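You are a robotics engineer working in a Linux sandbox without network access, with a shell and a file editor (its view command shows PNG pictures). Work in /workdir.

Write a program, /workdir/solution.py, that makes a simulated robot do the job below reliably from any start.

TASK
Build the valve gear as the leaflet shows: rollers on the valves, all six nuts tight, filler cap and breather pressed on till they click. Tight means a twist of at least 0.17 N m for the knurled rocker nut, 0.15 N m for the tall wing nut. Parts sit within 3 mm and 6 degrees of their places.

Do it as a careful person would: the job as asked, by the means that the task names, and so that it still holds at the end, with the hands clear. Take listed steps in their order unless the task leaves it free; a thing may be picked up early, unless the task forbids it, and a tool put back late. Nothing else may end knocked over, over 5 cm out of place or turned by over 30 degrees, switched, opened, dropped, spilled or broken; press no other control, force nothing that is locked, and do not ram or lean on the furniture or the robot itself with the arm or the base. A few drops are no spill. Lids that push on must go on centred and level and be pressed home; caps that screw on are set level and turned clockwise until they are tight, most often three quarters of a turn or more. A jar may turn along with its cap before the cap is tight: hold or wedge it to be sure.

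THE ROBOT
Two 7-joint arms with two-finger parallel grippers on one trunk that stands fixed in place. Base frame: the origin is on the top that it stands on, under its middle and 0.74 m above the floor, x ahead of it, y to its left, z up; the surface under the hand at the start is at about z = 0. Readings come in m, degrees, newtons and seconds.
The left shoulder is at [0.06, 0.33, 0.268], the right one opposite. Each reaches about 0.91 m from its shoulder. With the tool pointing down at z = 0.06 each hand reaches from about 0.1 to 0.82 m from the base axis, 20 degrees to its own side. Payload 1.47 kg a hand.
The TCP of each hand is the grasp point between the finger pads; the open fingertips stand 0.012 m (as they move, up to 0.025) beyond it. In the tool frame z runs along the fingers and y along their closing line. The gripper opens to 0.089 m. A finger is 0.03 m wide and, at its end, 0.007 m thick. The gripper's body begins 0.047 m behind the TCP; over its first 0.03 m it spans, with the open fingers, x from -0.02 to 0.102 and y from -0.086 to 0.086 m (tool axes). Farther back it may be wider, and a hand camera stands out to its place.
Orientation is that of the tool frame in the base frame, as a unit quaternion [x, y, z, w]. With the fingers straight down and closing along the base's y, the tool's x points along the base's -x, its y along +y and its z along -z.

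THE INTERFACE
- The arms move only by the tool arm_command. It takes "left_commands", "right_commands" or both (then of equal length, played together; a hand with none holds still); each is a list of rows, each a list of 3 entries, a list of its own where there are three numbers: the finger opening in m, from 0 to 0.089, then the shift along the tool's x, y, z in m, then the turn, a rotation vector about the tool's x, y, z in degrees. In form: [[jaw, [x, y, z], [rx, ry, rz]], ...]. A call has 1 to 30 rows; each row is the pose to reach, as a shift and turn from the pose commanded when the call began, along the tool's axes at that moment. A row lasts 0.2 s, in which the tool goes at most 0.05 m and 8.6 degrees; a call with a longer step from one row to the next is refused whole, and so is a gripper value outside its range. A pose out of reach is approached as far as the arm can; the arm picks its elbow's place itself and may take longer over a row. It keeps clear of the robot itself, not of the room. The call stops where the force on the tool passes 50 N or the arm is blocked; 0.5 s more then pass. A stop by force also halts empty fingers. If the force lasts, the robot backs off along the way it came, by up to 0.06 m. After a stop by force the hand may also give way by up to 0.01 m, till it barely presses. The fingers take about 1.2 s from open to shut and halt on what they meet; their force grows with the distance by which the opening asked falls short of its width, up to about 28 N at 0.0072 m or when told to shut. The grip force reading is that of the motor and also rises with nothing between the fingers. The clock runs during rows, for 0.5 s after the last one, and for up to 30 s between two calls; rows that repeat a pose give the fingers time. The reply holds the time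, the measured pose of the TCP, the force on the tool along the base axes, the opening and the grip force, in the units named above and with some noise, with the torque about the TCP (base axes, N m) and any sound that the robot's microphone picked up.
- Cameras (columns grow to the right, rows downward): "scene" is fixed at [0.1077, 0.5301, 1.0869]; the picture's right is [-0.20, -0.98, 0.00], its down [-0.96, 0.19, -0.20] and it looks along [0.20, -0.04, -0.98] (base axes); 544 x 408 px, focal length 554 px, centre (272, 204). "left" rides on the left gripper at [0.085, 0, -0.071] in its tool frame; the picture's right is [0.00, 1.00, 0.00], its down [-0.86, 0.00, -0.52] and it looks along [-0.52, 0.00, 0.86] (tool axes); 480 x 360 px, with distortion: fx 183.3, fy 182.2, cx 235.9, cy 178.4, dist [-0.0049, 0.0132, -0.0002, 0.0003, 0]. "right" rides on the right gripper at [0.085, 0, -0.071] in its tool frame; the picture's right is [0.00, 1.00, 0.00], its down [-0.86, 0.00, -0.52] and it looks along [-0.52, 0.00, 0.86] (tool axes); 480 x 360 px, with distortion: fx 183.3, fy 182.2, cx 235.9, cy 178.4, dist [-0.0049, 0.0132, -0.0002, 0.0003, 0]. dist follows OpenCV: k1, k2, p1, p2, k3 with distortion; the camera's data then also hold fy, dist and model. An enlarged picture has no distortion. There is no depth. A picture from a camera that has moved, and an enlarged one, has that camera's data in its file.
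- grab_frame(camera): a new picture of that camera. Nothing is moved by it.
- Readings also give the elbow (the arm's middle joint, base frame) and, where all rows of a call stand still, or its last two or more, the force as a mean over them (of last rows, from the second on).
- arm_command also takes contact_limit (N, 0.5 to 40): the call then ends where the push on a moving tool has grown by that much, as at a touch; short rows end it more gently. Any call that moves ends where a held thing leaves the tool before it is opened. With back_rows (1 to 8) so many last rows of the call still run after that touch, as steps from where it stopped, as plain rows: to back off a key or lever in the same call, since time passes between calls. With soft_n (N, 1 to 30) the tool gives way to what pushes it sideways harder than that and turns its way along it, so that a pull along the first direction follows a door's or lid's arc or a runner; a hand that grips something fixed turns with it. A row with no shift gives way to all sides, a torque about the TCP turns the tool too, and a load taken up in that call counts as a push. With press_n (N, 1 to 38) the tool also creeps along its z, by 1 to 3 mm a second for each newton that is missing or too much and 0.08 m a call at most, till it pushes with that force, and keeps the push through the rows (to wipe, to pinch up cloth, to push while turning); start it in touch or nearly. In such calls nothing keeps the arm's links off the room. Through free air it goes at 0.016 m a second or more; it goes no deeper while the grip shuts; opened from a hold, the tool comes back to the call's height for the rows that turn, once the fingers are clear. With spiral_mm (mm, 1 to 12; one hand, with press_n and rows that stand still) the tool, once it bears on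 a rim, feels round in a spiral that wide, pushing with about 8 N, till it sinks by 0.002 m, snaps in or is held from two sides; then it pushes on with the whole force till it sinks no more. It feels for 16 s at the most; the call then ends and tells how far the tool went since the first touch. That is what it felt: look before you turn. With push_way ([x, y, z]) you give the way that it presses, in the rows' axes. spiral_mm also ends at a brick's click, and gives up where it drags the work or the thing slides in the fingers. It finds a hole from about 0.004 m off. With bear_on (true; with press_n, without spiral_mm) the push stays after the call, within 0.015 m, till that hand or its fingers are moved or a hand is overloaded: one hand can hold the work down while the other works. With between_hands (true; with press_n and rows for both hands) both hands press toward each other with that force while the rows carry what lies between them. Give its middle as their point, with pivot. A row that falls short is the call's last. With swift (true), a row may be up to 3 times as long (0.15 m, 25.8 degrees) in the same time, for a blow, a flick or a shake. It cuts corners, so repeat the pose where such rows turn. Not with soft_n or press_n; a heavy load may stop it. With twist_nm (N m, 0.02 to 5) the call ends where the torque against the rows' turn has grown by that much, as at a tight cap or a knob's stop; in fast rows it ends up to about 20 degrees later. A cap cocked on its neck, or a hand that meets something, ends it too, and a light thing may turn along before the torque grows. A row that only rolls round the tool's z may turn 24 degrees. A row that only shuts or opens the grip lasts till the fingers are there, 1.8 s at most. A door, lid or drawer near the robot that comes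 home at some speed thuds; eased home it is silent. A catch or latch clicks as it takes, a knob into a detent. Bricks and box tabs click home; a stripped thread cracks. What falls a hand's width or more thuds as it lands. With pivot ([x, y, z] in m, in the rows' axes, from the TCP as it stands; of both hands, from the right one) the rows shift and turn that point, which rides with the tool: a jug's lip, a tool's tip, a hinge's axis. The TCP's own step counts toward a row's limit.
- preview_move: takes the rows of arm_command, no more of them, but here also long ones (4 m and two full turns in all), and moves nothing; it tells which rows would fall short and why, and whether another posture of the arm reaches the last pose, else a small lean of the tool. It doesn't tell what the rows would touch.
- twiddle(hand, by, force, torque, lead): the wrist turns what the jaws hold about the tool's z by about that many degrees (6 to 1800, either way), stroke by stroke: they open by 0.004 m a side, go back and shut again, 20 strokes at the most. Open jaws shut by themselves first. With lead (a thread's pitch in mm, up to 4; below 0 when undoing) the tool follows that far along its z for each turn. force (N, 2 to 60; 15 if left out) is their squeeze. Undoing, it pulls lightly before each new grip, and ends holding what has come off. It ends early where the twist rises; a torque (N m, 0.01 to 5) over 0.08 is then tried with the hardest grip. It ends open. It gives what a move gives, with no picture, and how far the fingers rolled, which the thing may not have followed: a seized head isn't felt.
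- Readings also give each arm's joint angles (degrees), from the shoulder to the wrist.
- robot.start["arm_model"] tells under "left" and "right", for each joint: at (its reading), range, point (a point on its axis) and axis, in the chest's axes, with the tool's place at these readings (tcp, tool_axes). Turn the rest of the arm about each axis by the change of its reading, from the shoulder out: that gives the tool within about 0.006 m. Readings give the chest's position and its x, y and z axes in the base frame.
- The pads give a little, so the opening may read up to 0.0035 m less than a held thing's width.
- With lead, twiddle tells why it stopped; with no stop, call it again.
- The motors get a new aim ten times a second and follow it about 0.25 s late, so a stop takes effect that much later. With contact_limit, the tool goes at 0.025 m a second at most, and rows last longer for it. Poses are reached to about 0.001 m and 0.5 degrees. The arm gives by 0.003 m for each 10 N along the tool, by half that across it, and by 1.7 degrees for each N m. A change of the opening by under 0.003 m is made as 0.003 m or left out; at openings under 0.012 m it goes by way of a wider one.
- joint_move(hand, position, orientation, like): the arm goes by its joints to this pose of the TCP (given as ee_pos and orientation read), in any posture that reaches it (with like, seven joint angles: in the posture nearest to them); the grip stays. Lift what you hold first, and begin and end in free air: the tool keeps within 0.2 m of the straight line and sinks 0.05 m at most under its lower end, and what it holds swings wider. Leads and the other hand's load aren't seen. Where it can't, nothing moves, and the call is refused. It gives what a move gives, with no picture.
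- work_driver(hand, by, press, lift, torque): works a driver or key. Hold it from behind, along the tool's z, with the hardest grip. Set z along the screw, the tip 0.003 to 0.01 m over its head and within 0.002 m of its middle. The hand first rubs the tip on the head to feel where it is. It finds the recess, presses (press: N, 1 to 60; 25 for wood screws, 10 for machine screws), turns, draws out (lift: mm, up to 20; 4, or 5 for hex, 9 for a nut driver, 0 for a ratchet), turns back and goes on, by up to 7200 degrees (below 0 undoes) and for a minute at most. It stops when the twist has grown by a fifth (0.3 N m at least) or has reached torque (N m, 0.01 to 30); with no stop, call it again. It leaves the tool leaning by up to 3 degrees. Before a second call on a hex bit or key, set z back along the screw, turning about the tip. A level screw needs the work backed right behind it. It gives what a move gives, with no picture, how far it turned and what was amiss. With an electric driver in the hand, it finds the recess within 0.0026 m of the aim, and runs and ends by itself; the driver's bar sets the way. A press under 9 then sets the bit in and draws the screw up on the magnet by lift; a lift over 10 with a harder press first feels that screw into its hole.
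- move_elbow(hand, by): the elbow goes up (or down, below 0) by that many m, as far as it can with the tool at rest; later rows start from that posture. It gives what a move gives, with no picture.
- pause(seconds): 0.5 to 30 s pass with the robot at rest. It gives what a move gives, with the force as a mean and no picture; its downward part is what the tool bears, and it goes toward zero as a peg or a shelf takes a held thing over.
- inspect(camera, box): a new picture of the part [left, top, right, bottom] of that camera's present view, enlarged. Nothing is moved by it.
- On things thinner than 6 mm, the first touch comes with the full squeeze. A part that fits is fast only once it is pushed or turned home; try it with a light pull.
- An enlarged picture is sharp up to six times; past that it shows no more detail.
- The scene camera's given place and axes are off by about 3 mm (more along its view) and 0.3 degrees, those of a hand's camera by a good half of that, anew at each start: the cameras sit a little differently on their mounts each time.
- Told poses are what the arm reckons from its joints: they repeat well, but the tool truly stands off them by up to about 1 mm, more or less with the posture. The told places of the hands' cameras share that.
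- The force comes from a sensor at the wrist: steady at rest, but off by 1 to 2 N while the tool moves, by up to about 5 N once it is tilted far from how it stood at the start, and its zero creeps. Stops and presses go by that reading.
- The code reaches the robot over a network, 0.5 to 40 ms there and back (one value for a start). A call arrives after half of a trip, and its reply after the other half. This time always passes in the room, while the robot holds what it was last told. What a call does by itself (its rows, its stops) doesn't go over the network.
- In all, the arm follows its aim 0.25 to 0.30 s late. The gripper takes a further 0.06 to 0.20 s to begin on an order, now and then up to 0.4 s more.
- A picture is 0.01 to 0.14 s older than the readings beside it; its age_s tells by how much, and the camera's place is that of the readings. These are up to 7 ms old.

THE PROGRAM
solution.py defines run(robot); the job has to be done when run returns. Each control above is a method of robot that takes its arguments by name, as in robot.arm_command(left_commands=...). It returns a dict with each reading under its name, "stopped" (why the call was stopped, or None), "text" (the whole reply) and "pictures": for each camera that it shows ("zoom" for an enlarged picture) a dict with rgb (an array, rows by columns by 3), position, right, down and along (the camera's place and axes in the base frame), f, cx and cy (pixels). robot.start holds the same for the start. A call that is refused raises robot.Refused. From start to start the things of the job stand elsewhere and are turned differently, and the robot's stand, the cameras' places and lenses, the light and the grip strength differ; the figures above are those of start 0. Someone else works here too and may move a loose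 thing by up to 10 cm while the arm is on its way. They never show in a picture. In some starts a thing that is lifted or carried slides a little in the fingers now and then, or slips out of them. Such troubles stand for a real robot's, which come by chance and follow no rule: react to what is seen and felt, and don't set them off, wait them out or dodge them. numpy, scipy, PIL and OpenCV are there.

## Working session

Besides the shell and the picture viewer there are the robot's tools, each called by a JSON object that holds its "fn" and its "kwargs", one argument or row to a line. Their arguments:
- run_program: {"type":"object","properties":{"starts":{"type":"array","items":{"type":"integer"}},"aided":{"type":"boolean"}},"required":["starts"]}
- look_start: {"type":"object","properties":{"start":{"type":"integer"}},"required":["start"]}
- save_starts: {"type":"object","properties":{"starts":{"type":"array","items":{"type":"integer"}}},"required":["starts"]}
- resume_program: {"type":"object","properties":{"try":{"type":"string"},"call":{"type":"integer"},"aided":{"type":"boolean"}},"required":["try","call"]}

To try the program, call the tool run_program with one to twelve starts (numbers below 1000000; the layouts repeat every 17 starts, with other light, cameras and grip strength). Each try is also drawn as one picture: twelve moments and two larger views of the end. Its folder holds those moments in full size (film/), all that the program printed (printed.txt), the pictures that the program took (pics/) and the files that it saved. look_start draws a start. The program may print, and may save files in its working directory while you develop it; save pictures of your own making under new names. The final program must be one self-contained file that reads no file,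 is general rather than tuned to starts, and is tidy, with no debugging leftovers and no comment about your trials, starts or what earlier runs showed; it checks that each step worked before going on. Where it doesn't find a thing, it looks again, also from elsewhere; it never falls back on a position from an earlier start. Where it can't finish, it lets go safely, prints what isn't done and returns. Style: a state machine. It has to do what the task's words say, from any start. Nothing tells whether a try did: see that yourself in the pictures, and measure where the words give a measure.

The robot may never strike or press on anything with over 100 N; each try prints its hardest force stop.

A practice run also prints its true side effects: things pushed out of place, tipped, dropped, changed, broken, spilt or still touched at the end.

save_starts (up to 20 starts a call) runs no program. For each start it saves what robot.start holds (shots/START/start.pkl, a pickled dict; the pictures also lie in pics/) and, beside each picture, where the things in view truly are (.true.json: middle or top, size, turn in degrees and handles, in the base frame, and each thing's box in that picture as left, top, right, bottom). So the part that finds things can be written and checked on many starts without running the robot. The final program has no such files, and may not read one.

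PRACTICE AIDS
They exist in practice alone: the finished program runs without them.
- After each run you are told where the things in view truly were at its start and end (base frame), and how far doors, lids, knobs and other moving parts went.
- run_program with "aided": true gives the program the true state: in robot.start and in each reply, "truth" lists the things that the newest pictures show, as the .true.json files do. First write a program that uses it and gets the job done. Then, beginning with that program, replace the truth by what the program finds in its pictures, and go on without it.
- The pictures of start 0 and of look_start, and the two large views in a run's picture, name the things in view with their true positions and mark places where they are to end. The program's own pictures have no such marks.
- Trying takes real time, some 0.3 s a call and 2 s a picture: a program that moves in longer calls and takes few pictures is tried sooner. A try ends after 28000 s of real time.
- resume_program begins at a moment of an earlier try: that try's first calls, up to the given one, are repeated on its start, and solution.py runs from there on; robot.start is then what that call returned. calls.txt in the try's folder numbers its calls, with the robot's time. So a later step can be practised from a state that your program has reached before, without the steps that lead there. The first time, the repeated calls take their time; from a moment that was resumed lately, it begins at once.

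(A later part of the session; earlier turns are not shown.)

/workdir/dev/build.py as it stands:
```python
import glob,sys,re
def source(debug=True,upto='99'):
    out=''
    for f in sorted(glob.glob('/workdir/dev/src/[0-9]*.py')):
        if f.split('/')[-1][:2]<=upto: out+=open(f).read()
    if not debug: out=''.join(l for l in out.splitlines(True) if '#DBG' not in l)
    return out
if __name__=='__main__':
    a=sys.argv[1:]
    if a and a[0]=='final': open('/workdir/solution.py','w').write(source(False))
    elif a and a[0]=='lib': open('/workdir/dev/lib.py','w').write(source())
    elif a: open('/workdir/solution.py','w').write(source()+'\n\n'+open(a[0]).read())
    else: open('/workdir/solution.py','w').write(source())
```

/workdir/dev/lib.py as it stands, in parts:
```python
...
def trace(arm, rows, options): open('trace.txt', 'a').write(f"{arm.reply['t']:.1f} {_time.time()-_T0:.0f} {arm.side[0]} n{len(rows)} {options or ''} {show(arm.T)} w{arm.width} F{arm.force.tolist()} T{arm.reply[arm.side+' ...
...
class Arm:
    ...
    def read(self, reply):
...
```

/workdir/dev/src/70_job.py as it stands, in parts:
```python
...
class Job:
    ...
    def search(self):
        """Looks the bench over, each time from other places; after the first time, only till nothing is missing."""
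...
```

```bash
cd /workdir; sed -n 36,66p runs/024_start66/log.txt | cut -c1-260; echo ------; sed -n 52,75p runs/024_start52/log.txt | cut -c1-260; echo -----; sed -n 76,88p runs/024_start56/log.txt | cut -c1-260;  sed -n 130,160p runs/024_start56/log.txt | cut -c1-260; cat dev/src/15_dbg.py
```

```text
  swing (-81.5,404.3,242.4) yaw -89.5 tilt 22.7v [-151.  -44.    1.  149.   -1.   97.  122.] -> (325.2,237.6,178.8) yaw -89.5 tilt 6.0v [ 22. -35.   1. 153.  -5.  65. -64.] 1
  examined pushrod [72, 75] <(325.5,210.6,3.6) yaw 10.7 tilt 0.4 m72 e0.66 t0.79> from (325.7,211.1,4.7) yaw -0.0 tilt 0.1
107 cpu39 PLAN 20 pushrod
  plan seat (325.9,210.9,83.4) yaw -79.3 tilt 0.4v G (0.0,0.0,79.8) yaw -90.0 tilt 0.0v w 0.0078 open 0.02 0.1
107 cpu40 PICK 20 pushrod
  pre-grasp 78 <(325.6,210.2,3.5) yaw 10.7 tilt 0.4 m37 e0.64 t0.62> [ 0.1 -0.5 -0.1]
  gripped 0.0079 [ 0.3 -0.1  0.1] [ 0.5  0.4 -0.5]
  true [0.1 0.9 1.3] yaw -11 tilt 1/0.4
  hold 87 <(325.3,210.7,59.2) yaw 10.7 tilt 0.6 m44 e0.64 t0.47> [-0.8  0.3 -0. ] [-0.2 -0.1 -0. ] <(330.0,187.0,70.8) yaw 10.9 tilt 41.8 m83 e0.65 t0.67> [ 23.4  -0.  -11.5] [ 0.2 41.7 -0.3]
120 cpu40 FIT 20 pushrod
  true [0.5 0.1 0.3] yaw -11 tilt 0/0.2
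  hold 92 <(314.0,431.6,55.2) yaw 74.9 tilt 0.5 m79 e0.66 t0.87> [-0.4  0.4  0. ] [-0.3 -0.2  0. ] <(329.0,427.5,50.8) yaw 74.7 tilt 21.2 m93 e0.54 t0.92> [15.1  0.4  4.4] [-0.  21.2  0.1]
  head <(289.7,492.2,-0.0) yaw -0.0 tilt 0.1 m1766 e0.62 t0.76> [-0.1  0.1 -0. ] error 0.7
  lowered 0 to -0.9 [-1.2 -0.6  3.1] [0.03, 0.05, 0.01] None
135 cpu40 FASTEN 20 pushrod
TROUBLE FASTEN the arm fell short by 0.032 m: stopped in row 4 (left hand): the force on the tool passed its limit at 50 N (the readings are from after the stop); the commanded pose is now the measured one
137 cpu41 RECOVER 20 pushrod
140 cpu41 CHOOSE 20 pushrod
140 cpu41 MEASURE 20 pushrod
  examined pushrod [101, 103] <(325.3,250.1,3.3) yaw 2.2 tilt 0.0 m75 e0.62 t0.89> from (325.7,251.1,4.6) yaw -0.0 tilt 0.1
146 cpu41 PLAN 20 pushrod
  plan move (325.3,250.1,83.1) yaw -72.8 tilt 0.0v G (0.0,0.0,79.8) yaw -75.0 tilt 0.0v w 0.0078 open 0.02 3.1
146 cpu43 PICK 20 pushrod
  pre-grasp 107 <(325.9,249.8,3.4) yaw 2.4 tilt 0.0 m53 e0.65 t0.88> [ 0.6 -0.3  0.1]
  gripped 0.0077 [ 0.1 -0.2 -0.1] [ 0.3 -0.4 -0.2]
  true [0.4 0.7 0.8] yaw -2 tilt 0/0.0
  hold 115 <(325.2,251.5,58.8) yaw 2.2 tilt 0.1 m59 e0.59 t0.69> [-1.3  0.1 -0. ] [-0.  -0.1  0. ] <(327.9,243.1,66.2) yaw 3.3 tilt 22.7 m89 e0.62 t0.74> [ 7.6  0.1 -7.5] [ 0.  22.7  0.1]
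160 cpu44 LAY_DOWN 20 pushrod
  laid (370.0,251.5,-0.5) yaw 0.1 tilt 0.3 [ 0.  -0.3  0.3]
169 cpu44 CHOOSE 20 pushrod
169 cpu44 MEASURE 20 pushrod
------
  examined pushrod [92, 95] <(325.8,151.2,2.4) yaw -8.6 tilt 0.2 m81 e0.65 t0.91> from (325.5,152.1,4.3) yaw -0.1 tilt 0.1
135 cpu38 PLAN 19 pushrod
  plan seat (325.9,151.0,82.1) yaw 66.4 tilt 0.2v G (0.0,0.0,79.8) yaw 75.0 tilt 0.0v w 0.0078 open 0.02 0.1
135 cpu39 PICK 19 pushrod
  pre-grasp 98 <(325.9,151.2,2.4) yaw -8.7 tilt 0.2 m58 e0.70 t0.91> [ 0.1 -0.  -0. ]
  gripped 0.0076 [-0.1  0.2  0. ] [-0.3 -0.  -0.1]
  true [-0.5 -0.5  1.7] yaw 9 tilt 0/0.2
  hold 106 <(324.8,150.5,57.6) yaw -8.7 tilt 0.5 m62 e0.61 t0.79> [-1.3 -0.2  0.1] [-0.6 -0.2  0. ] <(331.4,164.7,56.1) yaw -12.1 tilt 34.3 m82 e0.53 t0.84> [14.3  0.2  1.7] [-0.7 34.2  0.8]
149 cpu39 FIT 19 pushrod
  true [ 0.8 -0.6  2.4] yaw 9 tilt 0/0.3
  hold 111 <(314.1,372.6,55.4) yaw -59.9 tilt 0.3 m64 e0.67 t0.75> [-1.2 -0.1 -0.2] [ 0.1 -0.   0. ] <(332.2,377.7,51.8) yaw -62.2 tilt 34.7 m89 e0.57 t0.82> [17.6 -0.3  3.5] [ 0.5 34.4 -0.5]
  head <(289.7,393.2,-0.2) yaw -0.0 tilt 0.1 m1766 e0.63 t0.79> [-0.   0.1 -0.4] error 0.9
  lowered 0 to 33.6 [-0.2  0.2 -0.2] [-0.03, -0.03, 0.0] stopped in row 7 (left hand): the force on the tool changed by as much as was asked; the commanded pose now lies on the row's line, as far along as the tool got
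  spiral_mm to -2.5 stopped in row 5 (left hand): it sank and bears again, or is held from two sides; the commanded pose is now the measured one [-0.2  0.   1. ]
171 cpu40 FASTEN 19 pushrod
TROUBLE FASTEN the arm fell short by 0.039 m: stopped in row 4 (left hand): the force on the tool passed its limit at 50 N (the readings are from after the stop); the commanded pose is now the measured one
173 cpu40 RECOVER 19 pushrod
176 cpu40 CHOOSE 19 pushrod
176 cpu40 MEASURE 19 pushrod
  examined pushrod [120, 123] <(325.3,191.3,2.9) yaw -0.2 tilt 0.2 m67 e0.53 t0.94> from (325.5,192.1,4.4) yaw -0.1 tilt 0.1
181 cpu40 PLAN 19 pushrod
  plan move (325.4,191.1,82.7) yaw 104.8 tilt 0.2v G (0.0,0.0,79.8) yaw 105.0 tilt 0.0v w 0.0078 open 0.02 3.1
181 cpu43 PICK 19 pushrod
  pre-grasp 126 <(325.6,191.9,3.0) yaw -0.2 tilt 0.2 m63 e0.73 t0.95> [0.3 0.6 0.1]
-----
  check [131] <(315.1,172.9,13.2) yaw -74.7 tilt 0.7 m44 e0.68 t0.95> [ 0.3  0.4 -1.2] 0.6 [ 0.1 -0.5  0.1] yaw -0 tilt 0/0.0
175 cpu43 CHOOSE 18 
175 cpu43 MEASURE 18 pushrod
  examined pushrod [133, 135] <(324.6,-10.0,3.9) yaw -8.1 tilt 0.0 m81 e0.61 t0.97> from (325.5,-8.5,4.4) yaw -0.1 tilt 0.0
180 cpu44 PLAN 18 pushrod
  plan seat (324.6,-10.1,83.7) yaw 6.9 tilt 0.0v G (0.0,-0.0,79.8) yaw 15.0 tilt 0.0v w 0.0078 open 0.02 0.1
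180 cpu45 PICK 18 pushrod
  pre-grasp 139 <(326.7,-9.6,3.8) yaw -8.1 tilt 0.0 m51 e0.61 t0.92> [ 2.   0.4 -0.1]
  gripped 0.008 [0.1 0.1 0.1] [-0.1  0.1  0.3]
TROUBLE PICK the pushrod did not come up
192 cpu45 RECOVER 18 pushrod
  holding 0.0  (326.4,-9.7,108.0) yaw 6.9 tilt 0.2v
195 cpu45 SEARCH 18 pushrod
356 cpu90 MEASURE 18 pushrod
  swing (362.1,435.7,152.0) yaw 156.7 tilt 8.2v [-67. -29.  42. 150.  32.  59. 108.] -> (424.8,407.0,113.1) yaw 153.9 tilt 29.4v [ -9.   6.   3. 113.  -8.  89. 152.] 1
  examined rocker [270, 275] <(327.6,434.2,7.4) yaw -0.1 tilt 0.2 m495 e0.72 t0.87> from (328.4,434.1,8.4) yaw -0.2 tilt 4.6
363 cpu93 PLAN 18 pushrod
  plan seat (285.5,477.3,36.6) yaw -170.5 tilt 36.4v G (-23.5,-6.3,71.9) yaw 15.0 tilt 56.2v w 0.0078 open 0.016 4.3
363 cpu94 PICK 18 pushrod
  swing (424.6,406.9,112.3) yaw 153.7 tilt 29.2v [ -9.  13.   2. 120.  -9.  75. 153.] -> (285.5,481.4,81.6) yaw -170.5 tilt 36.4v [-88. -53.  22. 165.  55.  79.  92.] 1
  pre-grasp 280 <(360.9,471.3,13.3) yaw 179.8 tilt 89.8 m44 e0.50 t0.89> [3.6 0.5 0.4]
  gripped 0.0 [-0.3 -0.1  0.3] [-0.1  0.4  0.2]
TROUBLE PICK the fingers did not close on the pushrod
379 cpu94 RECOVER 18 pushrod
382 cpu94 CHOOSE 18 pushrod
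382 cpu94 MEASURE 18 pushrod
  swing (267.5,486.4,69.2) yaw -170.4 tilt 36.2v [-93. -28.  36. 172.  73.  55.  67.] -> (351.2,42.9,178.2) yaw -170.6 tilt 6.5v [  45.  -14.    1.  138.   -4.   50. -123.] 1
  examined pushrod [291, 293] <(325.6,30.6,3.7) yaw 1.5 tilt 0.3 m79 e0.62 t0.94> from (325.5,31.5,4.4) yaw -0.1 tilt 0.0
393 cpu95 PLAN 18 pushrod
  plan seat (326.1,30.5,83.5) yaw -133.5 tilt 0.3v G (0.0,0.0,79.8) yaw -135.0 tilt 0.0v w 0.0078 open 0.02 0.1
393 cpu96 PICK 18 pushrod
  pre-grasp 296 <(324.6,29.9,3.7) yaw 1.6 tilt 0.4 m64 e0.73 t0.96> [-1.1 -0.7 -0. ]
  gripped 0.008 [-0.1 -0.7 -0.3] [ 0.  -0.1  0.2]
  true [1.3 0.3 0.9] yaw -2 tilt 0/0.4
  hold 304 <(324.4,29.5,58.4) yaw 1.5 tilt 0.1 m59 e0.59 t0.71> [ 0.1 -0.1  0.2] [ 0.4 -0.1  0. ] <(322.6,27.7,66.7) yaw -0.4 tilt 22.9 m71 e0.71 t0.52> [ 2.8 -0.1 -8.1] [ 0.3 22.7 -0.3]
406 cpu96 FIT 18 pushrod
  true [1.1 0.2 0.8] yaw -2 tilt 0/0.2
  hold 308 <(314.9,213.1,54.6) yaw -29.9 tilt 0.4 m70 e0.52 t0.97> [-0.   0.2  0. ] [-0.2  0.  -0. ] <(282.4,206.5,63.1) yaw -39.4 tilt 40.2 m75 e0.50 t0.98> [33.1  2.3 -8.4] [-1.5 40.2  2. ]
  head <(290.1,192.7,-0.4) yaw -0.1 tilt 0.1 m1371 e0.60 t0.84> [ 0.2  0.1 -0.3] error 0.5
  lowered 0 to -0.7 [-0.7 -0.3  1.9] [0.03, 0.02, 0.0] None
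420 cpu97 FASTEN 18 pushrod
TROUBLE FASTEN the arm fell short by 0.034 m: stopped in row 4 (left hand): the force on the tool passed its limit at 50 N (the readings are from after the stop); the commanded pose is now the measured one
422 cpu97 RECOVER 18 pushrod
425 cpu97 CHOOSE 18 pushrod
import time as _time, os as _os, pickle as _pickle  #DBG
_T0 = _time.time()  #DBG
def say(*a): print(*a, file=open('log.txt', 'a'))  #DBG
def show(T): return f'({T[0,3]*1e3:.1f},{T[1,3]*1e3:.1f},{T[2,3]*1e3:.1f}) yaw {yaw_of(T):.1f} tilt {min(tilt_of(T), 180 - tilt_of(T)):.1f}{"v" if tilt_of(T) > 90 else ""}'  #DBG
def trace(arm, rows, options): open('trace.txt', 'a').write(f"{arm.reply['t']:.1f} {_time.time()-_T0:.0f} {arm.side[0]} n{len(rows)} {options or ''} {show(arm.T)} w{arm.width} F{arm.force.tolist()} T{arm.reply[arm.side+'_torque']} q{np.round(arm.q).astype(int).tolist()} " + ' | '.join(l[:300] for l in arm.reply['text'].split('\n') if not l.startswith(('left', 'right', 'chest', 't:'))) + '\n')  #DBG
def note_picture(arm, p, reply):  #DBG
    p.name = int(max((f.split('_')[0] for f in _os.listdir('pics')), key=int))  #DBG
    p.truth = reply.get('truth')  #DBG
    open('pictures.txt', 'a').write(repr(dict(n=p.name, t=arm.reply['t'], tool=arm.T.round(5).tolist(), width=arm.width, mount=arm.mount.round(5).tolist(), truth=p.truth)) + '\n')  #DBG
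class _Pack(_pickle.Pickler):  #DBG
    def persistent_id(s, o):  #DBG
        if isinstance(o, Kind): return ('kind', LEAFLET_ORDER.index(o))  #DBG
        if isinstance(o, State): return ('state', o.name)  #DBG
        if isinstance(o, Picture): return ('eye', o.T.tolist())  #DBG
        if o is s.robot: return ('robot', 0)  #DBG
        if o is s.shape: return ('shape', 0)  #DBG
    def reducer_override(s, o):  #DBG
        if isinstance(o, type) and o.__name__ in globals() and globals()[o.__name__] is o and o.__module__ == Kind.__module__: return eval, (o.__name__,)  #DBG
        return NotImplemented  #DBG
class _Unpack(_pickle.Unpickler):  #DBG
    def persistent_load(s, i):  #DBG
        if i[0] == 'eye': p = Picture.__new__(Picture); p.T = np.array(i[1]); return p  #DBG
        return LEAFLET_ORDER[i[1]] if i[0] == 'kind' else State[i[1]] if i[0] == 'state' else s.robot if i[0] == 'robot' else Bench(s.feet).robot  #DBG
    def find_class(s, m, n): return (lambda name: globals()[name]) if n == 'eval' else super().find_class(m, n)  #DBG
def checkpoint(job, state):  #DBG
    import io, zlib; f = io.BytesIO(); p = _Pack(f); p.robot, p.shape = job.arm.robot, job.bench.robot  #DBG
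    keep = [(a, a.reply, a.lens) for a in (job.arm, job.idle_arm)]  #DBG
    for a, r, l in keep: a.reply, a.lens = {k: v for k, v in r.items() if k not in ('pictures', 'arm_model', 'truth')}, dict(l, rgb=np.zeros((360, 480, 0), np.uint8))  #DBG
    p.dump((job, state))  #DBG
    for a, r, l in keep: a.reply, a.lens = r, l  #DBG
    _pickle.dump(dict(t=job.arm.reply['t'], state=state.name, steps=len(job.steps), feet=job.bench.feet, blob=zlib.compress(f.getvalue())), open('states.pkl', 'ab'))  #DBG
def restore(d, robot=None):  #DBG
    import io, zlib; u = _Unpack(io.BytesIO(zlib.decompress(d['blob']))); u.robot, u.feet = robot, d['feet']  #DBG
    return u.load()  #DBG
def true_of(picture, part):  #DBG
    c = [t for t in picture.truth or [] if part.kind.name.split()[-1] in t['name'].split() and ('guide' in t['name']) == ('guide' in part.kind.name) and ('nut' in t['name']) == ('nut' in part.kind.name)]  #DBG
    if not c: return ''  #DBG
    t = min(c, key=lambda t: span(t['centre'], part.centre))  #DBG
    return f"{((np.array(t['centre']) - part.centre) / MM).round(1)} yaw {wrap(t['yaw'] + 90 - yaw_of(part.T)):.0f} tilt {t.get('tilt')}/{tilt_of(part.T):.1f}"  #DBG
```

```bash
cd /workdir; awk '$1>=112 && $1<=140' runs/024_start66/trace.txt | cut -c1-420; echo ------; awk '$1>=112 && $1<=125' runs/024_start55/trace.txt | cut -c1-520; echo -----;  awk '$1>=186 && $1<=196' runs/024_start56/trace.txt | cut -c1-520
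```

```text
113.0 227 l n6 {'contact_limit': 5} (326.0,210.6,98.5) yaw -79.1 tilt 0.3v w0.0196 F[0.1, -0.1, 0.1] T[0.02, 0.02, 0.01] q[23, -22, 1, 163, 1, 40, -56] 
115.2 229 l n8 {'contact_limit': 5} (326.5,210.9,82.8) yaw -79.6 tilt 0.3v w0.0196 F[0.3, 0.0, 0.1] T[0.0, 0.06, 0.01] q[23, -19, 1, 163, 1, 36, -56] 
116.7 230 l n2  (326.5,210.9,82.8) yaw -79.6 tilt 0.3v w0.0079 F[0.3, -0.1, 0.1] T[0.01, 0.03, 0.01] q[23, -19, 1, 163, 1, 36, -56] 
119.3 232 l n10 {'contact_limit': 12} (325.7,210.5,113.2) yaw -79.6 tilt 0.3v w0.0079 F[0.1, -0.3, -0.5] T[0.05, 0.02, 0.0] q[23, -25, 1, 162, 1, 44, -56] 
120.3 233 l n2  (326.0,210.6,138.5) yaw -79.6 tilt 0.3v w0.0079 F[0.0, -0.2, -0.3] T[0.05, 0.01, 0.01] q[23, -29, 1, 159, 1, 49, -56] 
124.8 238 l n18  (315.1,431.8,164.0) yaw -15.4 tilt 0.2v w0.0079 F[0.1, -0.2, -0.2] T[0.04, 0.04, 0.01] q[-8, -37, -13, 160, -10, 57, -29] 
125.7 239 l n2  (315.0,431.8,163.7) yaw -15.4 tilt 0.2v w0.0079 F[-0.1, -0.2, -0.2] T[0.04, 0.0, 0.01] q[-8, -37, -13, 160, -10, 57, -29] 
128.3 242 l n10 {'contact_limit': 4} (314.9,431.8,134.5) yaw -15.4 tilt 0.2v w0.0079 F[0.0, -0.1, -0.1] T[0.04, 0.01, 0.01] q[-8, -33, -14, 163, -10, 50, -29] 
129.5 245 l n2  (314.7,431.7,134.2) yaw -15.4 tilt 0.8v w0.0079 F[0.0, -0.2, -0.2] T[0.04, 0.02, 0.01] q[-9, -34, -14, 163, -11, 50, -29] 
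134.9 250 l n24 {'contact_limit': 6} (315.3,431.7,92.9) yaw -15.4 tilt 0.7v w0.0079 F[-1.2, -0.6, 3.1] T[0.03, 0.05, 0.01] q[-9, -27, -15, 166, -11, 40, -29] 
136.1 251 l n2  (315.3,431.6,91.7) yaw -15.4 tilt 0.7v w0.0156 F[-0.1, -0.2, -0.1] T[0.04, 0.0, 0.01] q[-9, -26, -15, 166, -11, 39, -29] 
137.3 252 l n6  (314.9,431.2,110.1) yaw -15.4 tilt 0.8v w0.0156 F[0.1, 0.0, 0.1] T[0.01, 0.02, 0.0] q[-9, -30, -14, 165, -11, 44, -29] stops so far: 1, the hardest at 50 N | stopped in row 4 (left hand): the force on the tool passed its limit at 50 N (the readings are from after the stop); the commanded pose is now the measured one
139.8 253 l n10 {'contact_limit': 10} (315.3,430.6,149.6) yaw -15.4 tilt 0.7v w0.0156 F[-0.2, -0.2, -0.1] T[0.04, -0.02, 0.0] q[-8, -36, -13, 162, -10, 53, -29] stops so far: 1, the hardest at 50 N
------
113.0 217 l n8  (276.2,159.4,128.5) yaw -28.8 tilt 0.6v w0.0196 F[-0.2, -0.2, -0.4] T[0.03, -0.02, 0.0] q[9, -35, 31, 162, 22, 52, -7] 
114.0 219 l n2  (275.9,159.7,110.3) yaw -28.7 tilt 0.6v w0.0196 F[-0.3, -0.3, 0.0] T[0.04, -0.04, 0.0] q[9, -32, 32, 164, 22, 47, -7] 
115.5 220 l n5 {'contact_limit': 5} (276.8,159.3,98.8) yaw -28.7 tilt 0.5v w0.0196 F[0.0, -0.2, -0.2] T[0.04, -0.01, 0.0] q[9, -30, 33, 164, 23, 44, -7] 
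117.7 221 l n8 {'contact_limit': 5} (276.5,159.8,83.6) yaw -28.7 tilt 0.5v w0.0196 F[-0.2, -0.3, -0.3] T[0.04, -0.03, 0.0] q[8, -27, 34, 165, 23, 40, -7] 
119.2 222 l n2  (276.5,159.8,83.6) yaw -28.7 tilt 0.5v w0.0076 F[-0.2, -0.2, -0.4] T[0.02, -0.03, 0.0] q[8, -27, 34, 165, 23, 40, -7] 
121.0 223 l n10 {'contact_limit': 12} (276.4,159.1,108.7) yaw -28.7 tilt 0.5v w0.0 F[-0.2, -0.2, -0.4] T[0.04, -0.03, 0.0] q[9, -32, 32, 164, 22, 47, -7] stopped in row 8 (left hand): the held thing left the tool; the commanded pose is now the measured one
122.0 224 l n2  (276.4,159.2,108.6) yaw -28.7 tilt 0.5v w0.0 F[-0.1, -0.3, -0.3] T[0.05, -0.01, -0.01] q[9, -32, 32, 164, 22, 47, -7] 
124.5 225 l n10 {'contact_limit': 10} (276.0,159.1,148.4) yaw -28.7 tilt 0.5v w0.0 F[-0.2, -0.2, -0.2] T[0.03, -0.03, -0.01] q[10, -38, 29, 160, 21, 56, -7] 
-----
186.3 295 l n5 {'contact_limit': 5} (327.0,-9.8,98.5) yaw 6.9 tilt 0.2v w0.0196 F[0.0, 0.1, 0.0] T[-0.01, 0.02, 0.01] q[23, 5, 29, 135, -4, 40, 62] 
188.3 297 l n7 {'contact_limit': 5} (326.5,-9.5,84.0) yaw 6.9 tilt 0.2v w0.0196 F[0.0, 0.1, 0.0] T[-0.02, 0.02, 0.01] q[23, 7, 29, 136, -6, 38, 63] 
189.8 298 l n2  (326.5,-9.5,83.9) yaw 6.9 tilt 0.2v w0.008 F[0.1, 0.1, 0.1] T[0.0, 0.03, 0.01] q[23, 7, 29, 136, -6, 38, 63] 
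191.6 300 l n10 {'contact_limit': 12} (326.3,-9.6,108.2) yaw 6.9 tilt 0.2v w0.0 F[-0.2, 0.4, -0.1] T[-0.05, -0.02, 0.01] q[23, 4, 29, 135, -3, 42, 61] stopped in row 8 (left hand): the held thing left the tool; the commanded pose is now the measured one
192.6 301 l n2  (326.4,-9.7,108.0) yaw 6.9 tilt 0.2v w0.0 F[-0.1, 0.3, -0.2] T[-0.03, 0.0, 0.01] q[23, 4, 29, 135, -3, 42, 61] 
195.1 304 l n10 {'contact_limit': 10} (326.4,-9.9,148.4) yaw 6.9 tilt 0.2v w0.0 F[-0.3, 0.1, -0.3] T[-0.02, -0.03, 0.0] q[23, -1, 29, 132, 1, 49, 58] 
```

```bash
cd /workdir; cat > /tmp/a.py <<'E'
import re,glob
for d in sorted(glob.glob('runs/02[24]_*')):
    log=open(d+'/log.txt').read().split('\n'); tr=open(d+'/trace.txt').read().split('\n')
    ts=[float(l.split()[0]) for l in tr if l and l[0].isdigit()]; tr=[l for l in tr if l and l[0].isdigit()]
    out=[]
    for l in log:
        m=re.match(r'(\d+) cpu\d+ FASTEN \d+ pushrod$',l)
        if m:
            t=float(m.group(1)); i=next(k for k,x in enumerate(ts) if x>t+0.6)
            a,b=tr[i],tr[i+1]
            p=re.search(r'\(([-\d.]+),([-\d.]+),([-\d.]+)\) yaw ([-\d.]+) tilt ([\d.]+)v w([\d.]+)',a).groups()
            out.append(f"z{p[2]} y{float(p[3]):.0f} w{float(p[5])*1e3:.0f}{' STOP' if 'passed its limit' in b else ''}")
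    print(d[5:],' | '.join(out))
E
python3 /tmp/a.py; grep -h "hardest" runs/02[0-4]_*/printed.txt | head; ls runs/024_start55; cat runs/024_start55/printed.txt | head -60 | cut -c1-200
```

```text
022_start34 z91.1 y0 w16 | z94.1 y0 w16 | z91.6 y0 w16 | z92.0 y-0 w16
022_start35 z91.5 y0 w16 | z92.0 y0 w16 | z93.6 y0 w16 | z91.7 y-180 w16
022_start36 z93.5 y-180 w16 | z93.4 y-180 w16 | z92.1 y-0 w16 | z92.7 y-0 w16
022_start37 z94.3 y0 w16 | z92.0 y0 w16 | z93.9 y-180 w16 | z91.4 y0 w16
022_start38 z94.1 y180 w16 | z92.3 y-0 w16 | z91.6 y179 w16 | z91.9 y180 w16
022_start39 z93.4 y-180 w16 | z91.7 y180 w16 | z94.5 y0 w16 | z92.3 y-0 w16
022_start40 z94.0 y0 w16 | z93.8 y1 w17 | z93.3 y1 w16 | z91.6 y0 w17
022_start41 z93.8 y-0 w16 | z93.3 y-0 w16 | z91.7 y-0 w16 | z92.1 y180 w16
022_start42 z91.2 y1 w16 | z93.6 y0 w16 | z92.2 y0 w16 | z93.5 y0 w16
022_start43 z93.3 y-180 w16 | z94.3 y-180 w16 | z91.8 y180 w16 | z92.8 y180 w16
022_start44 z93.6 y0 w16 | z92.2 y-180 w17 | z91.9 y-180 w16 | z97.0 y-180 w17
022_start45 z93.8 y180 w16 | z92.5 y-180 w16 | z92.3 y0 w16 | z91.9 y180 w16
024_start52 z92.5 y15 w16 | z91.4 y15 w16 STOP | z92.6 y-0 w16 | z82.4 y60 w16 | z82.2 y-44 w16
024_start53 z91.7 y-180 w17 | z91.8 y-180 w16 | z92.4 y180 w16 | z92.0 y180 w16
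024_start55 z94.3 y-15 w16 | z93.6 y-179 w17 | z93.4 y-165 w16
024_start56 z90.2 y15 w16 | z92.9 y15 w16 | z92.4 y-165 w16 STOP | z92.1 y-180 w16
024_start57 z92.6 y180 w17 | z93.0 y180 w17 | z93.1 y165 w16 | z91.9 y165 w17
024_start59 z92.5 y-180 w16 | z92.1 y-180 w16 | z91.6 y-180 w16 | z93.8 y-180 w16
024_start62 z94.0 y180 w16 | z94.8 y-180 w16 | z93.7 y-180 w16 | z94.6 y-15 w16
024_start63 z91.5 y15 w16 | z92.5 y15 w16 | z91.5 y-0 w16 | z92.9 y0 w16
024_start64 z92.1 y0 w16 | z92.5 y180 w16 | z93.7 y180 w16 | z92.9 y-179 w16
024_start65 z92.3 y-15 w16 | z92.5 y-15 w16 | z92.3 y0 w16 | z93.7 y0 w17
024_start66 z91.7 y-15 w16 STOP | z91.9 y0 w16
024_start67 z92.7 y-180 w16 | z92.4 y-180 w16 | z94.7 y-165 w16 | z93.3 y-180 w16
calls.txt
film
film.png
log.txt
pics
pictures.txt
printed.txt
solution.py
states.pkl
trace.txt
Not done: pushrod (1), pushrod guide (2), rocker (4), knurled nut (4), gasket (1), cover (1), wing nut (2), breather (1), filler cap (1)
```

```bash
cd /workdir; cat dev/dv.py | head -80; cat dev/src/47_search.py
```

```text
import sys,json,glob,pickle,time
sys.path.insert(0,'/workdir/dev')
import build
exec(compile(build.source(),'/workdir/dev/lib.py','exec'))
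open('/workdir/dev/lib.py','w').write(build.source())
from PIL import Image
np.set_printoptions(precision=4,suppress=True,linewidth=170)
def rundir(run): return glob.glob(f'/workdir/runs/{run:03d}_*')[0]
def raw(run,n):
    f=glob.glob(f'{rundir(run)}/pics/{n:03d}_*.png')[0]
    d=json.load(open(f[:-4]+'.json')); d['rgb']=np.array(Image.open(f).convert('RGB')); return d
def load(run,n,mount=None): return Picture(raw(run,n),mount)
def overlay(p,items,k=2,gain=1,crop=None,others=None):
    im=p.rgb if gain==1 else (255*(p.rgb/255.)**(1/gain)).astype(np.uint8)
    im=cv2.resize(im,None,fx=k,fy=k,interpolation=cv2.INTER_CUBIC); allp=[]
    for j,(s,T) in enumerate(items):
        _,px,n=p.outline(s,T,others); allp.append(px)
        for u in (px+0.5)*k-0.5: cv2.circle(im,tuple(np.round(u*16).astype(int).tolist()),14,[(0,255,255),(255,0,255),(0,255,0)][j%3],-1,cv2.LINE_AA,4)
    if crop is not None and len(np.vstack(allp)):
        a=np.vstack(allp); lo=np.maximum(0,(a.min(0)-crop)*k).astype(int); hi=((a.max(0)+crop)*k).astype(int); im=im[lo[1]:hi[1],lo[0]:hi[0]]
    return im
def save(ims,cols=1,out='/workdir/v/a.png',cell=None,labels=None):
    if cell: ims=[cv2.resize(i,None,fx=min(cell[0]/i.shape[1],cell[1]/i.shape[0]),fy=min(cell[0]/i.shape[1],cell[1]/i.shape[0]),interpolation=cv2.INTER_AREA) for i in ims]
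    h=max(i.shape[0] for i in ims); w=max(i.shape[1] for i in ims); cols=min(cols,len(ims))
    M=np.zeros((h*((len(ims)+cols-1)//cols),w*cols,3),np.uint8)
    for k,i in enumerate(ims):
        M[(k//cols)*h:(k//cols)*h+i.shape[0],(k%cols)*w:(k%cols)*w+i.shape[1]]=i
        if labels: cv2.putText(M,str(labels[k]),((k%cols)*w+3,(k//cols)*h+13),cv2.FONT_HERSHEY_SIMPLEX,0.42,(0,255,255),1,cv2.LINE_AA)
    Image.fromarray(M).save(out)
def say(*a): print(*a)
TR=pickle.load(open('/workdir/dev/truth.pkl','rb'))
class Run:
    def __init__(s,name):
        s.d=f'/workdir/runs/{name}'; s.start=int(name.split('start')[-1]); s.meta={}
        for l in open(s.d+'/pictures.txt'): m=eval(l); s.meta[m['n']]=m
        s.log=open(s.d+'/log.txt').read().split('\n'); s.mount=None; s.H=shift(*TR[s.start%17]['H'],0)
        if os.path.exists(s.d+'/cal.pkl'): s.H,s.mount=pickle.load(open(s.d+'/cal.pkl','rb'))
    def pic(s,n):
        f=glob.glob(f'{s.d}/pics/{n:03d}_*.png')[0]; d=json.load(open(f[:-4]+'.json')); d['rgb']=np.array(Image.open(f).convert('RGB')); m=s.meta[n]
        p=Picture(d,np.array(m['tool']),m['width'],np.array(m['mount']) if s.mount is None else s.mount); p.name=n; p.tool=np.array(m['tool']); p.truth=m.get('truth'); p.width=m['width']; return p
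    def heads(s): return [s.pic(int(l.split()[1])) for l in s.log if l.startswith('head ')]
    def survey(s): return [s.pic(int(l.split()[1])) for l in s.log if l[:1].isdigit()]
    def closes(s,name=''):
        for l in s.log:
            if l.startswith('close') and name in l:
                c=np.array(eval('['+l.split('[')[1])); ns=eval('['+l.split('[')[2]); nm=l[6:l.index('[')-1]
                th=[x for x in s.things() if x['name']==nm and span(x['centre'],c)<0.003]
                yield nm,c,(th[0] if th else None),[s.pic(n) for n in ns]
    def things(s): return pickle.load(open(s.d+'/things.pkl','rb'))
    def bench(s):
        b=Bench([np.array([0.06,0.33,0]),np.array([0.06,-0.33,0])]); b.station=s.H; return b
import os
D13=[f'013_start{s}' for s in (18,19,20,21,22,23,24,25,26,28,30,33)]


# ---------------------------------------------------------------- finding things in pictures

def sweep(picture, patches, places):
    """The likeliest poses, over some places and all headings, of patches: points that should be bright in an image."""
    guesses = []
    for yaw in range(-180, 180, 10):
        scores = 0
        for points, image in patches:
            pixels = picture.project(places[:, None] + carry(turn(Z, yaw), points))
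            scores = scores + (sample(image, pixels) * picture.inside(pixels)).mean(1) / len(patches)
        guesses.append((scores.max(), pose(places[scores.argmax()]) @ turn(Z, yaw)))
    return sorted(guesses, key=lambda guess: -guess[0])


def find_station(picture):
    """The station's pose in a wide picture, or None: first by its light and dark plates, then by their edges."""
    pattern = np.array([(x, y, 1) for x in (-0.8, 0, 0.8) for y in (-0.8, -0.3, 0.3, 0.8)])
    patches = [(carry(plate.T, pattern * plate.half), picture.tints[plate.colour])
               for plate in (HEAD.list[2], HOLDER.list[0], TRAY.list[0])]
    beside = [(x, y, 0) for x in (-0.09, 0.09) for y in np.arange(-0.3, 0.31, 0.1)]
    guesses = sweep(picture, patches + [(beside, picture.tints["green"])], box_of_shifts((240, 560, 0), 10) + (0.36, 0.2, 0))
    shifts, found = box_of_shifts((24, 24, 0), 3), []
    for _, guess in guesses[:3]:
        for T in (guess @ turn(Z, d) for d in (-4, -2, 0, 2, 4)):
            scores = merits([picture], STATION, T, shifts, 3, None)
            found.append((scores.max(), pose(shifts[scores.argmax()]) @ T))
    fit = Fit.of([picture], STATION, max(found, key=lambda f: f[0])[1], stiffness((5, 5, 1, 0.2, 0.2, 2)), None,
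                 tolerances=(3, 2, 1.5, 1.5))
    say('station', fit)  #DBG
    return fit.T if fit.edges > 0.3 and fit.tint > 0.6 else None


def centred(shape, turned, centre):
    return pose(centre - turned[:3, :3] @ shape.centre, turned[:3, :3])


def headings(kind, rest):
    """A way of lying, in steps round the vertical."""
    if kind.is_round and abs(rest[2, 2]) > 0.5:
        return [rest]
    step = min(15.0, np.degrees(5 * MM / kind.shape.reach))
    return [turn(Z, yaw) @ rest for yaw in np.arange(0, 180 if len(kind.twins) > 1 else 360, step)]


def about_centre(shape, T, vector):
    return nudge(T, np.append(np.zeros(3), np.radians(vector)), carry(T, shape.centre))


def best_shifts(pictures, shape, poses, shifts, blur, others, count):
    """The best few of the poses, each moved by the shift that suits it."""
    found = []
    for T in poses:
        scores = merits(pictures, shape, T, shifts, blur, others)
        found.append((scores.max(), pose(shifts[scores.argmax()]) @ T))
    return [T for _, T in sorted(found, key=lambda f: -f[0])[:count]]


@dataclass
class Fit:
    """A pose of a shape, with how much it explains and the shares of its edges and colour that are there."""
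    T: np.ndarray
    merit: float
    edges: float
    tint: float

    @staticmethod
    def at(pictures, shape, T, others):
        edges, length, tint, area = np.sum([(*edges_found(p, shape, T, others), scores[0], area) for p in pictures
                                            for scores, area in [tint_scores(p, shape, T, STAY, others)]], 0)
        return Fit(T, merit(edges, length, tint, area), edges / max(length, 0.04), tint / max(area, 5e-5))

    @staticmethod
    def of(pictures, shape, T, belief, others, **options):
        return Fit.at(pictures, shape, refine(pictures, shape, T, belief, others, **options), others)

    def clarity(self, kind):
        """How plainly a part of this kind shows: above 1 it is there."""
        return min(self.edges / kind.plain, self.tint / 0.45)

    def __repr__(self): return f'<{show(self.T)} m{self.merit:.0f} e{self.edges:.2f} t{self.tint:.2f}>'  #DBG


def best_of(fits):
    return max(fits, key=lambda fit: fit.merit)


def rough_fit(picture, kind, pixel, reach, bench, others):
    """The best pose of a part that lies flat about where a pixel of one picture points."""
    step, shape, poses = max(2.0, reach / 7), kind.shape, []
    for rest in kind.rests:
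        lying = [bench.resting(shape, turned, picture, pixel) for turned in headings(kind, rest)]
        poses += best_shifts([picture], shape, lying, box_of_shifts((reach, reach, 0), step), 0.7 * step, others, 2)
    belief = stiffness((4, 4, 1 + 0.05 * shape.reach / MM, 3, 3, 8))
    return best_of(Fit.of([picture], shape, T, belief, others, tolerances=(2, 1.5, 1, 0.8)) for T in poses)


def full_fit(pictures, kind, centre, bench, others):
    """The best pose of a part near a point, whichever way it lies or leans, from pictures of several sides."""
    shape, fits = kind.shape, []
    for rest in kind.rests:
        poses = [centred(shape, turned, centre) for turned in headings(kind, rest)]
        poses = best_shifts(pictures, shape, poses, box_of_shifts((7.5, 7.5, 7.5), 2.5), 1.7, others, 3)
        if kind is ROCKERS:
            poses = [poses[0], about_centre(shape, poses[0], 180 * Z)]
        for T in poses:
            leaning = [about_centre(shape, T, spin(Z * way) @ X * lean) for lean in kind.leans for way in range(0, 360, 45)]
            fits += [Fit.of(pictures, shape, start, stiffness((5, 5, 5, 12, 12, 12)), others, tolerances=(2, 1.4, 1, 0.7))
                     for start in [T] + best_shifts(pictures, shape, leaning, box_of_shifts((3, 3, 3), 1.5), 1, others, 2)]
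    return polished(pictures, shape, [fit.T for fit in sorted(fits, key=lambda fit: -fit.merit)[:3]], bench, others)


def polished(pictures, shape, poses, bench, others):
    """The best close fit from some poses; lying squarely on the floor is preferred where it explains as much."""
    free = best_of(Fit.of(pictures, shape, T, stiffness((5, 5, 5, 12, 12, 12)), others,
                          tolerances=(1, 0.7, 0.5, 0.5, 0.4)) for T in poses)
    flat = Fit.of(pictures, shape, bench.levelled(shape, free.T), stiffness((2, 2, 0.5, 0.3, 0.3, 3)), others,
                  tolerances=(1, 0.6, 0.4, 0.4))
    return flat if flat.merit > 0.94 * free.merit else free


def silhouette(picture, solids, grown=0.0):
    """The polygons that some solids cover in a picture."""
    for points in solids.hulls(grown):
        points = points[(points - picture.eye) @ picture.T[:3, 2] > 0.01]
        yield cv2.convexHull(np.clip(picture.project(points), -9000, 9000).astype(np.int32)) if len(points) else None


def unexplained(picture, bench):
    """The pixels that show neither the bench top nor anything known on it."""
    odd = 1 - picture.tints["green"]
    for shape in (RACK, TRAY, HOLDER):
        for solid, polygon in zip(shape.list, silhouette(picture, shape.solids.at(bench.station))):
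            if polygon is not None:
                inside = cv2.fillConvexPoly(np.zeros(odd.shape, np.uint8), polygon, 1) > 0
                own = picture.tints["steel" if solid.colour == "cream" else solid.colour]
                odd[inside] = np.minimum(1 - picture.tints["green"], 1 - own)[inside]
    known = sum((part.shape.solids.at(part.T) for part in bench.parts if part.is_sure),
                bench.robot.solids + (LEAFLET.solids + HEAD.solids).at(bench.station) + picture.hand)
    odd = (odd > 0.5).astype(np.uint8)
    for polygon in silhouette(picture, known, 2.5 * MM):
        if polygon is not None:
            cv2.fillConvexPoly(odd, polygon, 0)
    return odd


def blobs(picture, mask, thinnest):
    """The middle pixel and the diagonal (mm) of each blob in a mask that is no thinner than so many millimetres."""
    size = 2 * int(thinnest * MM * picture.f[0] / picture.eye[2] / 2) + 1
    mask = cv2.morphologyEx(mask, cv2.MORPH_OPEN, cv2.getStructuringElement(cv2.MORPH_ELLIPSE, (size, size)))
    for contour in cv2.findContours(mask, cv2.RETR_EXTERNAL, cv2.CHAIN_APPROX_SIMPLE)[0]:
        middle, sides, _ = cv2.minAreaRect(contour)
        if picture.inside(contour[:, 0], 1).all():
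            yield np.array(middle), span(sides) / picture.scale(picture.on_level(middle, 0.01)) / MM


def rings_on_plates(picture, bench):
    """Pixels at which a nut's outline shows on or beside the dark plates, where its colour does not stand out."""
    shifts, others = box_of_shifts((24, 24, 0), 1.5), bench.solids(*bench.unsure())
    for x, y in itertools.product(np.arange(-0.06, 0.22, 0.045), np.arange(-0.3, 0.32, 0.045)):
        centre = carry(bench.station, (x, y, 0))
        T = pose(centre + min(bench.floor(centre), 0.022) * Z)
        if picture.inside(picture.project(T[:3, 3]), -20):
            scores, length = edge_scores(picture, NUT, T, shifts, 1.0 * MM, None)
            top = carry(T, (0, 0, 0.015)) + shifts[scores.argmax()]
            if length > 0.04 and scores.max() > 0.4 * length and not others.hide(top[None], picture.eye)[0]:
                yield picture.project(top - 0.0075 * Z)


def sightings(picture, bench, kinds):
    """Yields what a picture shows besides known things: a pixel, a length (mm) and the kinds that it may be."""
    odd, small = unexplained(picture, bench), [kind for kind in kinds if kind.is_small]
    places = carry(bench.station, box_of_shifts((330, 400, 0), 10))
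    places = places[bench.covers(places) & picture.inside(picture.project(places))]
    for kind in (kind for kind in kinds if not kind.is_small):
        points, normals, colours, _ = kind.shape.skin
        points = points[(normals[:, 2] > 0.9) & (colours == kind.tint)]
        image = cv2.blur(odd * picture.tints[kind.tint], (5, 5))
        if len(places) and image.sum() > 100:
            score, T = sweep(picture, [(points[::len(points) // 50] + 0.005 * Z, image)], places)[0]
            if score > 0.4:
                yield picture.project(carry(T, kind.shape.centre)), 2 * kind.shape.reach / MM + 16, [kind]
    for pixel, length in blobs(picture, odd, 5):
        if 16 < length < 140:
            yield pixel, length, [kind for kind in small if length > kind.shape.reach / MM]
    if NUTS in kinds:
        for pixel in rings_on_plates(picture, bench):
            yield pixel, 2 * NUT.reach / MM, [NUTS]


def grounded(picture, shape, fit, bench, others):
    """The fit moved along the line of sight till the shape rests on the floor: one picture tells little of distance."""
    T = bench.resting(shape, fit.T, picture, picture.project(carry(fit.T, shape.centre)))
    if -2 * MM < fit.T[2, 3] - T[2, 3] < 6 * MM:
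        return fit
    return Fit.of([picture], shape, T, stiffness((4, 4, 1.5, 5, 5, 8)), others, tolerances=(1.2, 0.8, 0.6))


def recognised(pictures, kinds, point, length, bench, others):
    """The part, of one of these kinds, that explains best a thing of some length (mm) at a point."""
    pixel, fits = pictures[0].project(point), {}
    for kind in kinds:
        reach = 6 + min(20.0, abs(length / 2 - kind.shape.reach / MM))
        fits[kind] = rough_fit(pictures[0], kind, pixel, reach, bench, others)
    ranked = sorted(kinds, key=lambda kind: -fits[kind].merit)
    if len(pictures) > 1 or ranked[0].is_small and fits[ranked[0]].clarity(ranked[0]) < 1.3:
        fits = {kind: full_fit(pictures, kind, carry(fits[kind].T, kind.shape.centre), bench, others)
                for kind in ranked[:1 + 2 * len(pictures)] if fits[kind].tint > 0.25 or kind is ranked[0]}
    if len(pictures) == 1:
        fits = {kind: grounded(pictures[0], kind.shape, fit, bench, others) for kind, fit in fits.items()}
    kind = max(fits, key=lambda kind: fits[kind].merit)
    say('   recognised', [p.name for p in pictures], round(length), kind.name, fits[kind], *(f'{k.name[-5:]}:{f.merit:.0f}' for k, f in fits.items()))  #DBG
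    return Part(kind, tidied(kind, fits[kind].T), fits[kind].clarity(kind))
```

View /workdir/runs/024_start55/film.png

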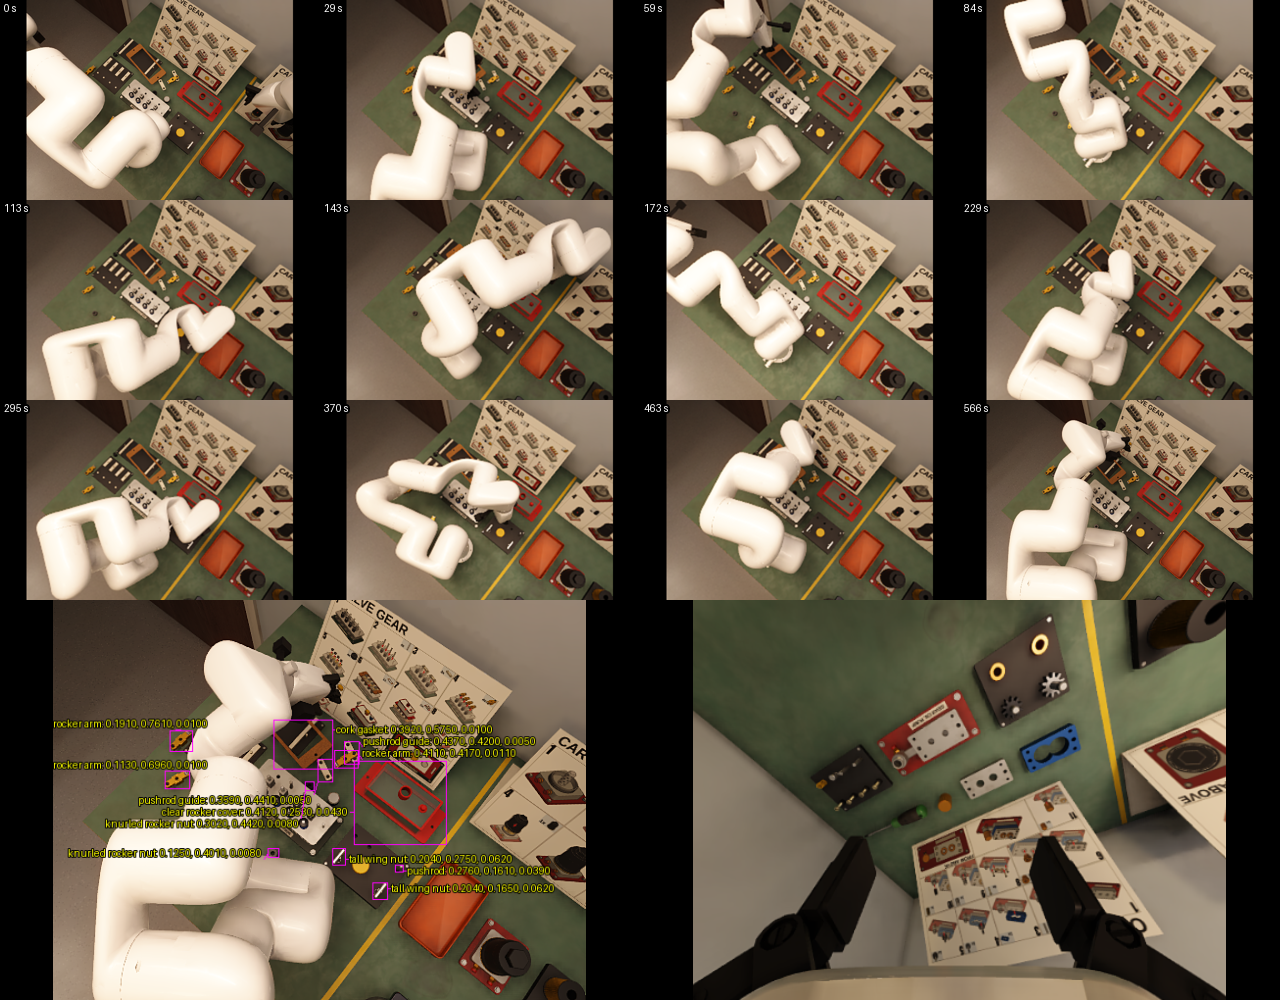

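```bash
cd /workdir; cat > /tmp/a.py <<'E'
import re,glob
for d in sorted(glob.glob('runs/0[12][0-9]_*')):
    try: log=open(d+'/log.txt').read().split('\n'); tr=[l for l in open(d+'/trace.txt').read().split('\n') if l and l[0].isdigit()]
    except: continue
    ts=[float(l.split()[0]) for l in tr]
    def P(l): 
        m=re.search(r'\(([-\d.]+),([-\d.]+),([-\d.]+)\) yaw ([-\d.]+) tilt ([\d.]+)v? w([\d.]+)',l); return [float(x) for x in m.groups()]
    for i,l in enumerate(tr):
        if 'left the tool' in l:
            # grip moment
            j=i-1
            while j>0 and not (P(tr[j-1])[5]>P(tr[j])[5]+0.003): j-=1
            kind=[x for x in log if re.match(r'\d+ cpu',x) and int(x.split()[0])<=ts[i]][-1]
            a,b=P(tr[j]),P(l)
            print(d[5:],f'{ts[i]:.0f}',kind.split(' ',2)[2],f'dt {ts[i]-ts[j]:.1f} dz {b[2]-a[2]:.0f} dxy {((b[0]-a[0])**2+(b[1]-a[1])**2)**.5:.0f} w {a[5]}->{b[5]}', re.search(r'n\d+ (\{.*?\})?',l).group(0), re.search(r'row \d+',l).group(0), 'heard' in l and l[l.index('heard'):][:40])
E
python3 /tmp/a.py
```

```text
017_start0 404 RECOVER 14 rocker dt 3.5 dz 55 dxy 1 w 0.0211->0.0 n2  row 2 FalseTraceback (most recent call last):
  File "/tmp/a.py", line 15, in <module>
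    print(d[5:],f'{ts[i]:.0f}',kind.split(' ',2)[2],f'dt {ts[i]-ts[j]:.1f} dz {b[2]-a[2]:.0f} dxy {((b[0]-a[0])**2+(b[1]-a[1])**2)**.5:.0f} w {a[5]}->{b[5]}', re.search(r'n\d+ (\{.*?\})?',l).group(0), re.search(r'row \d+',l).group(0), 'heard' in l and l[l.index('heard'):][:40])
                                                                                                                                                                                                         ^^^^^^^^^^^^^^^^^^^^^^^^^^^^^
AttributeError: 'NoneType' object has no attribute 'group'
```

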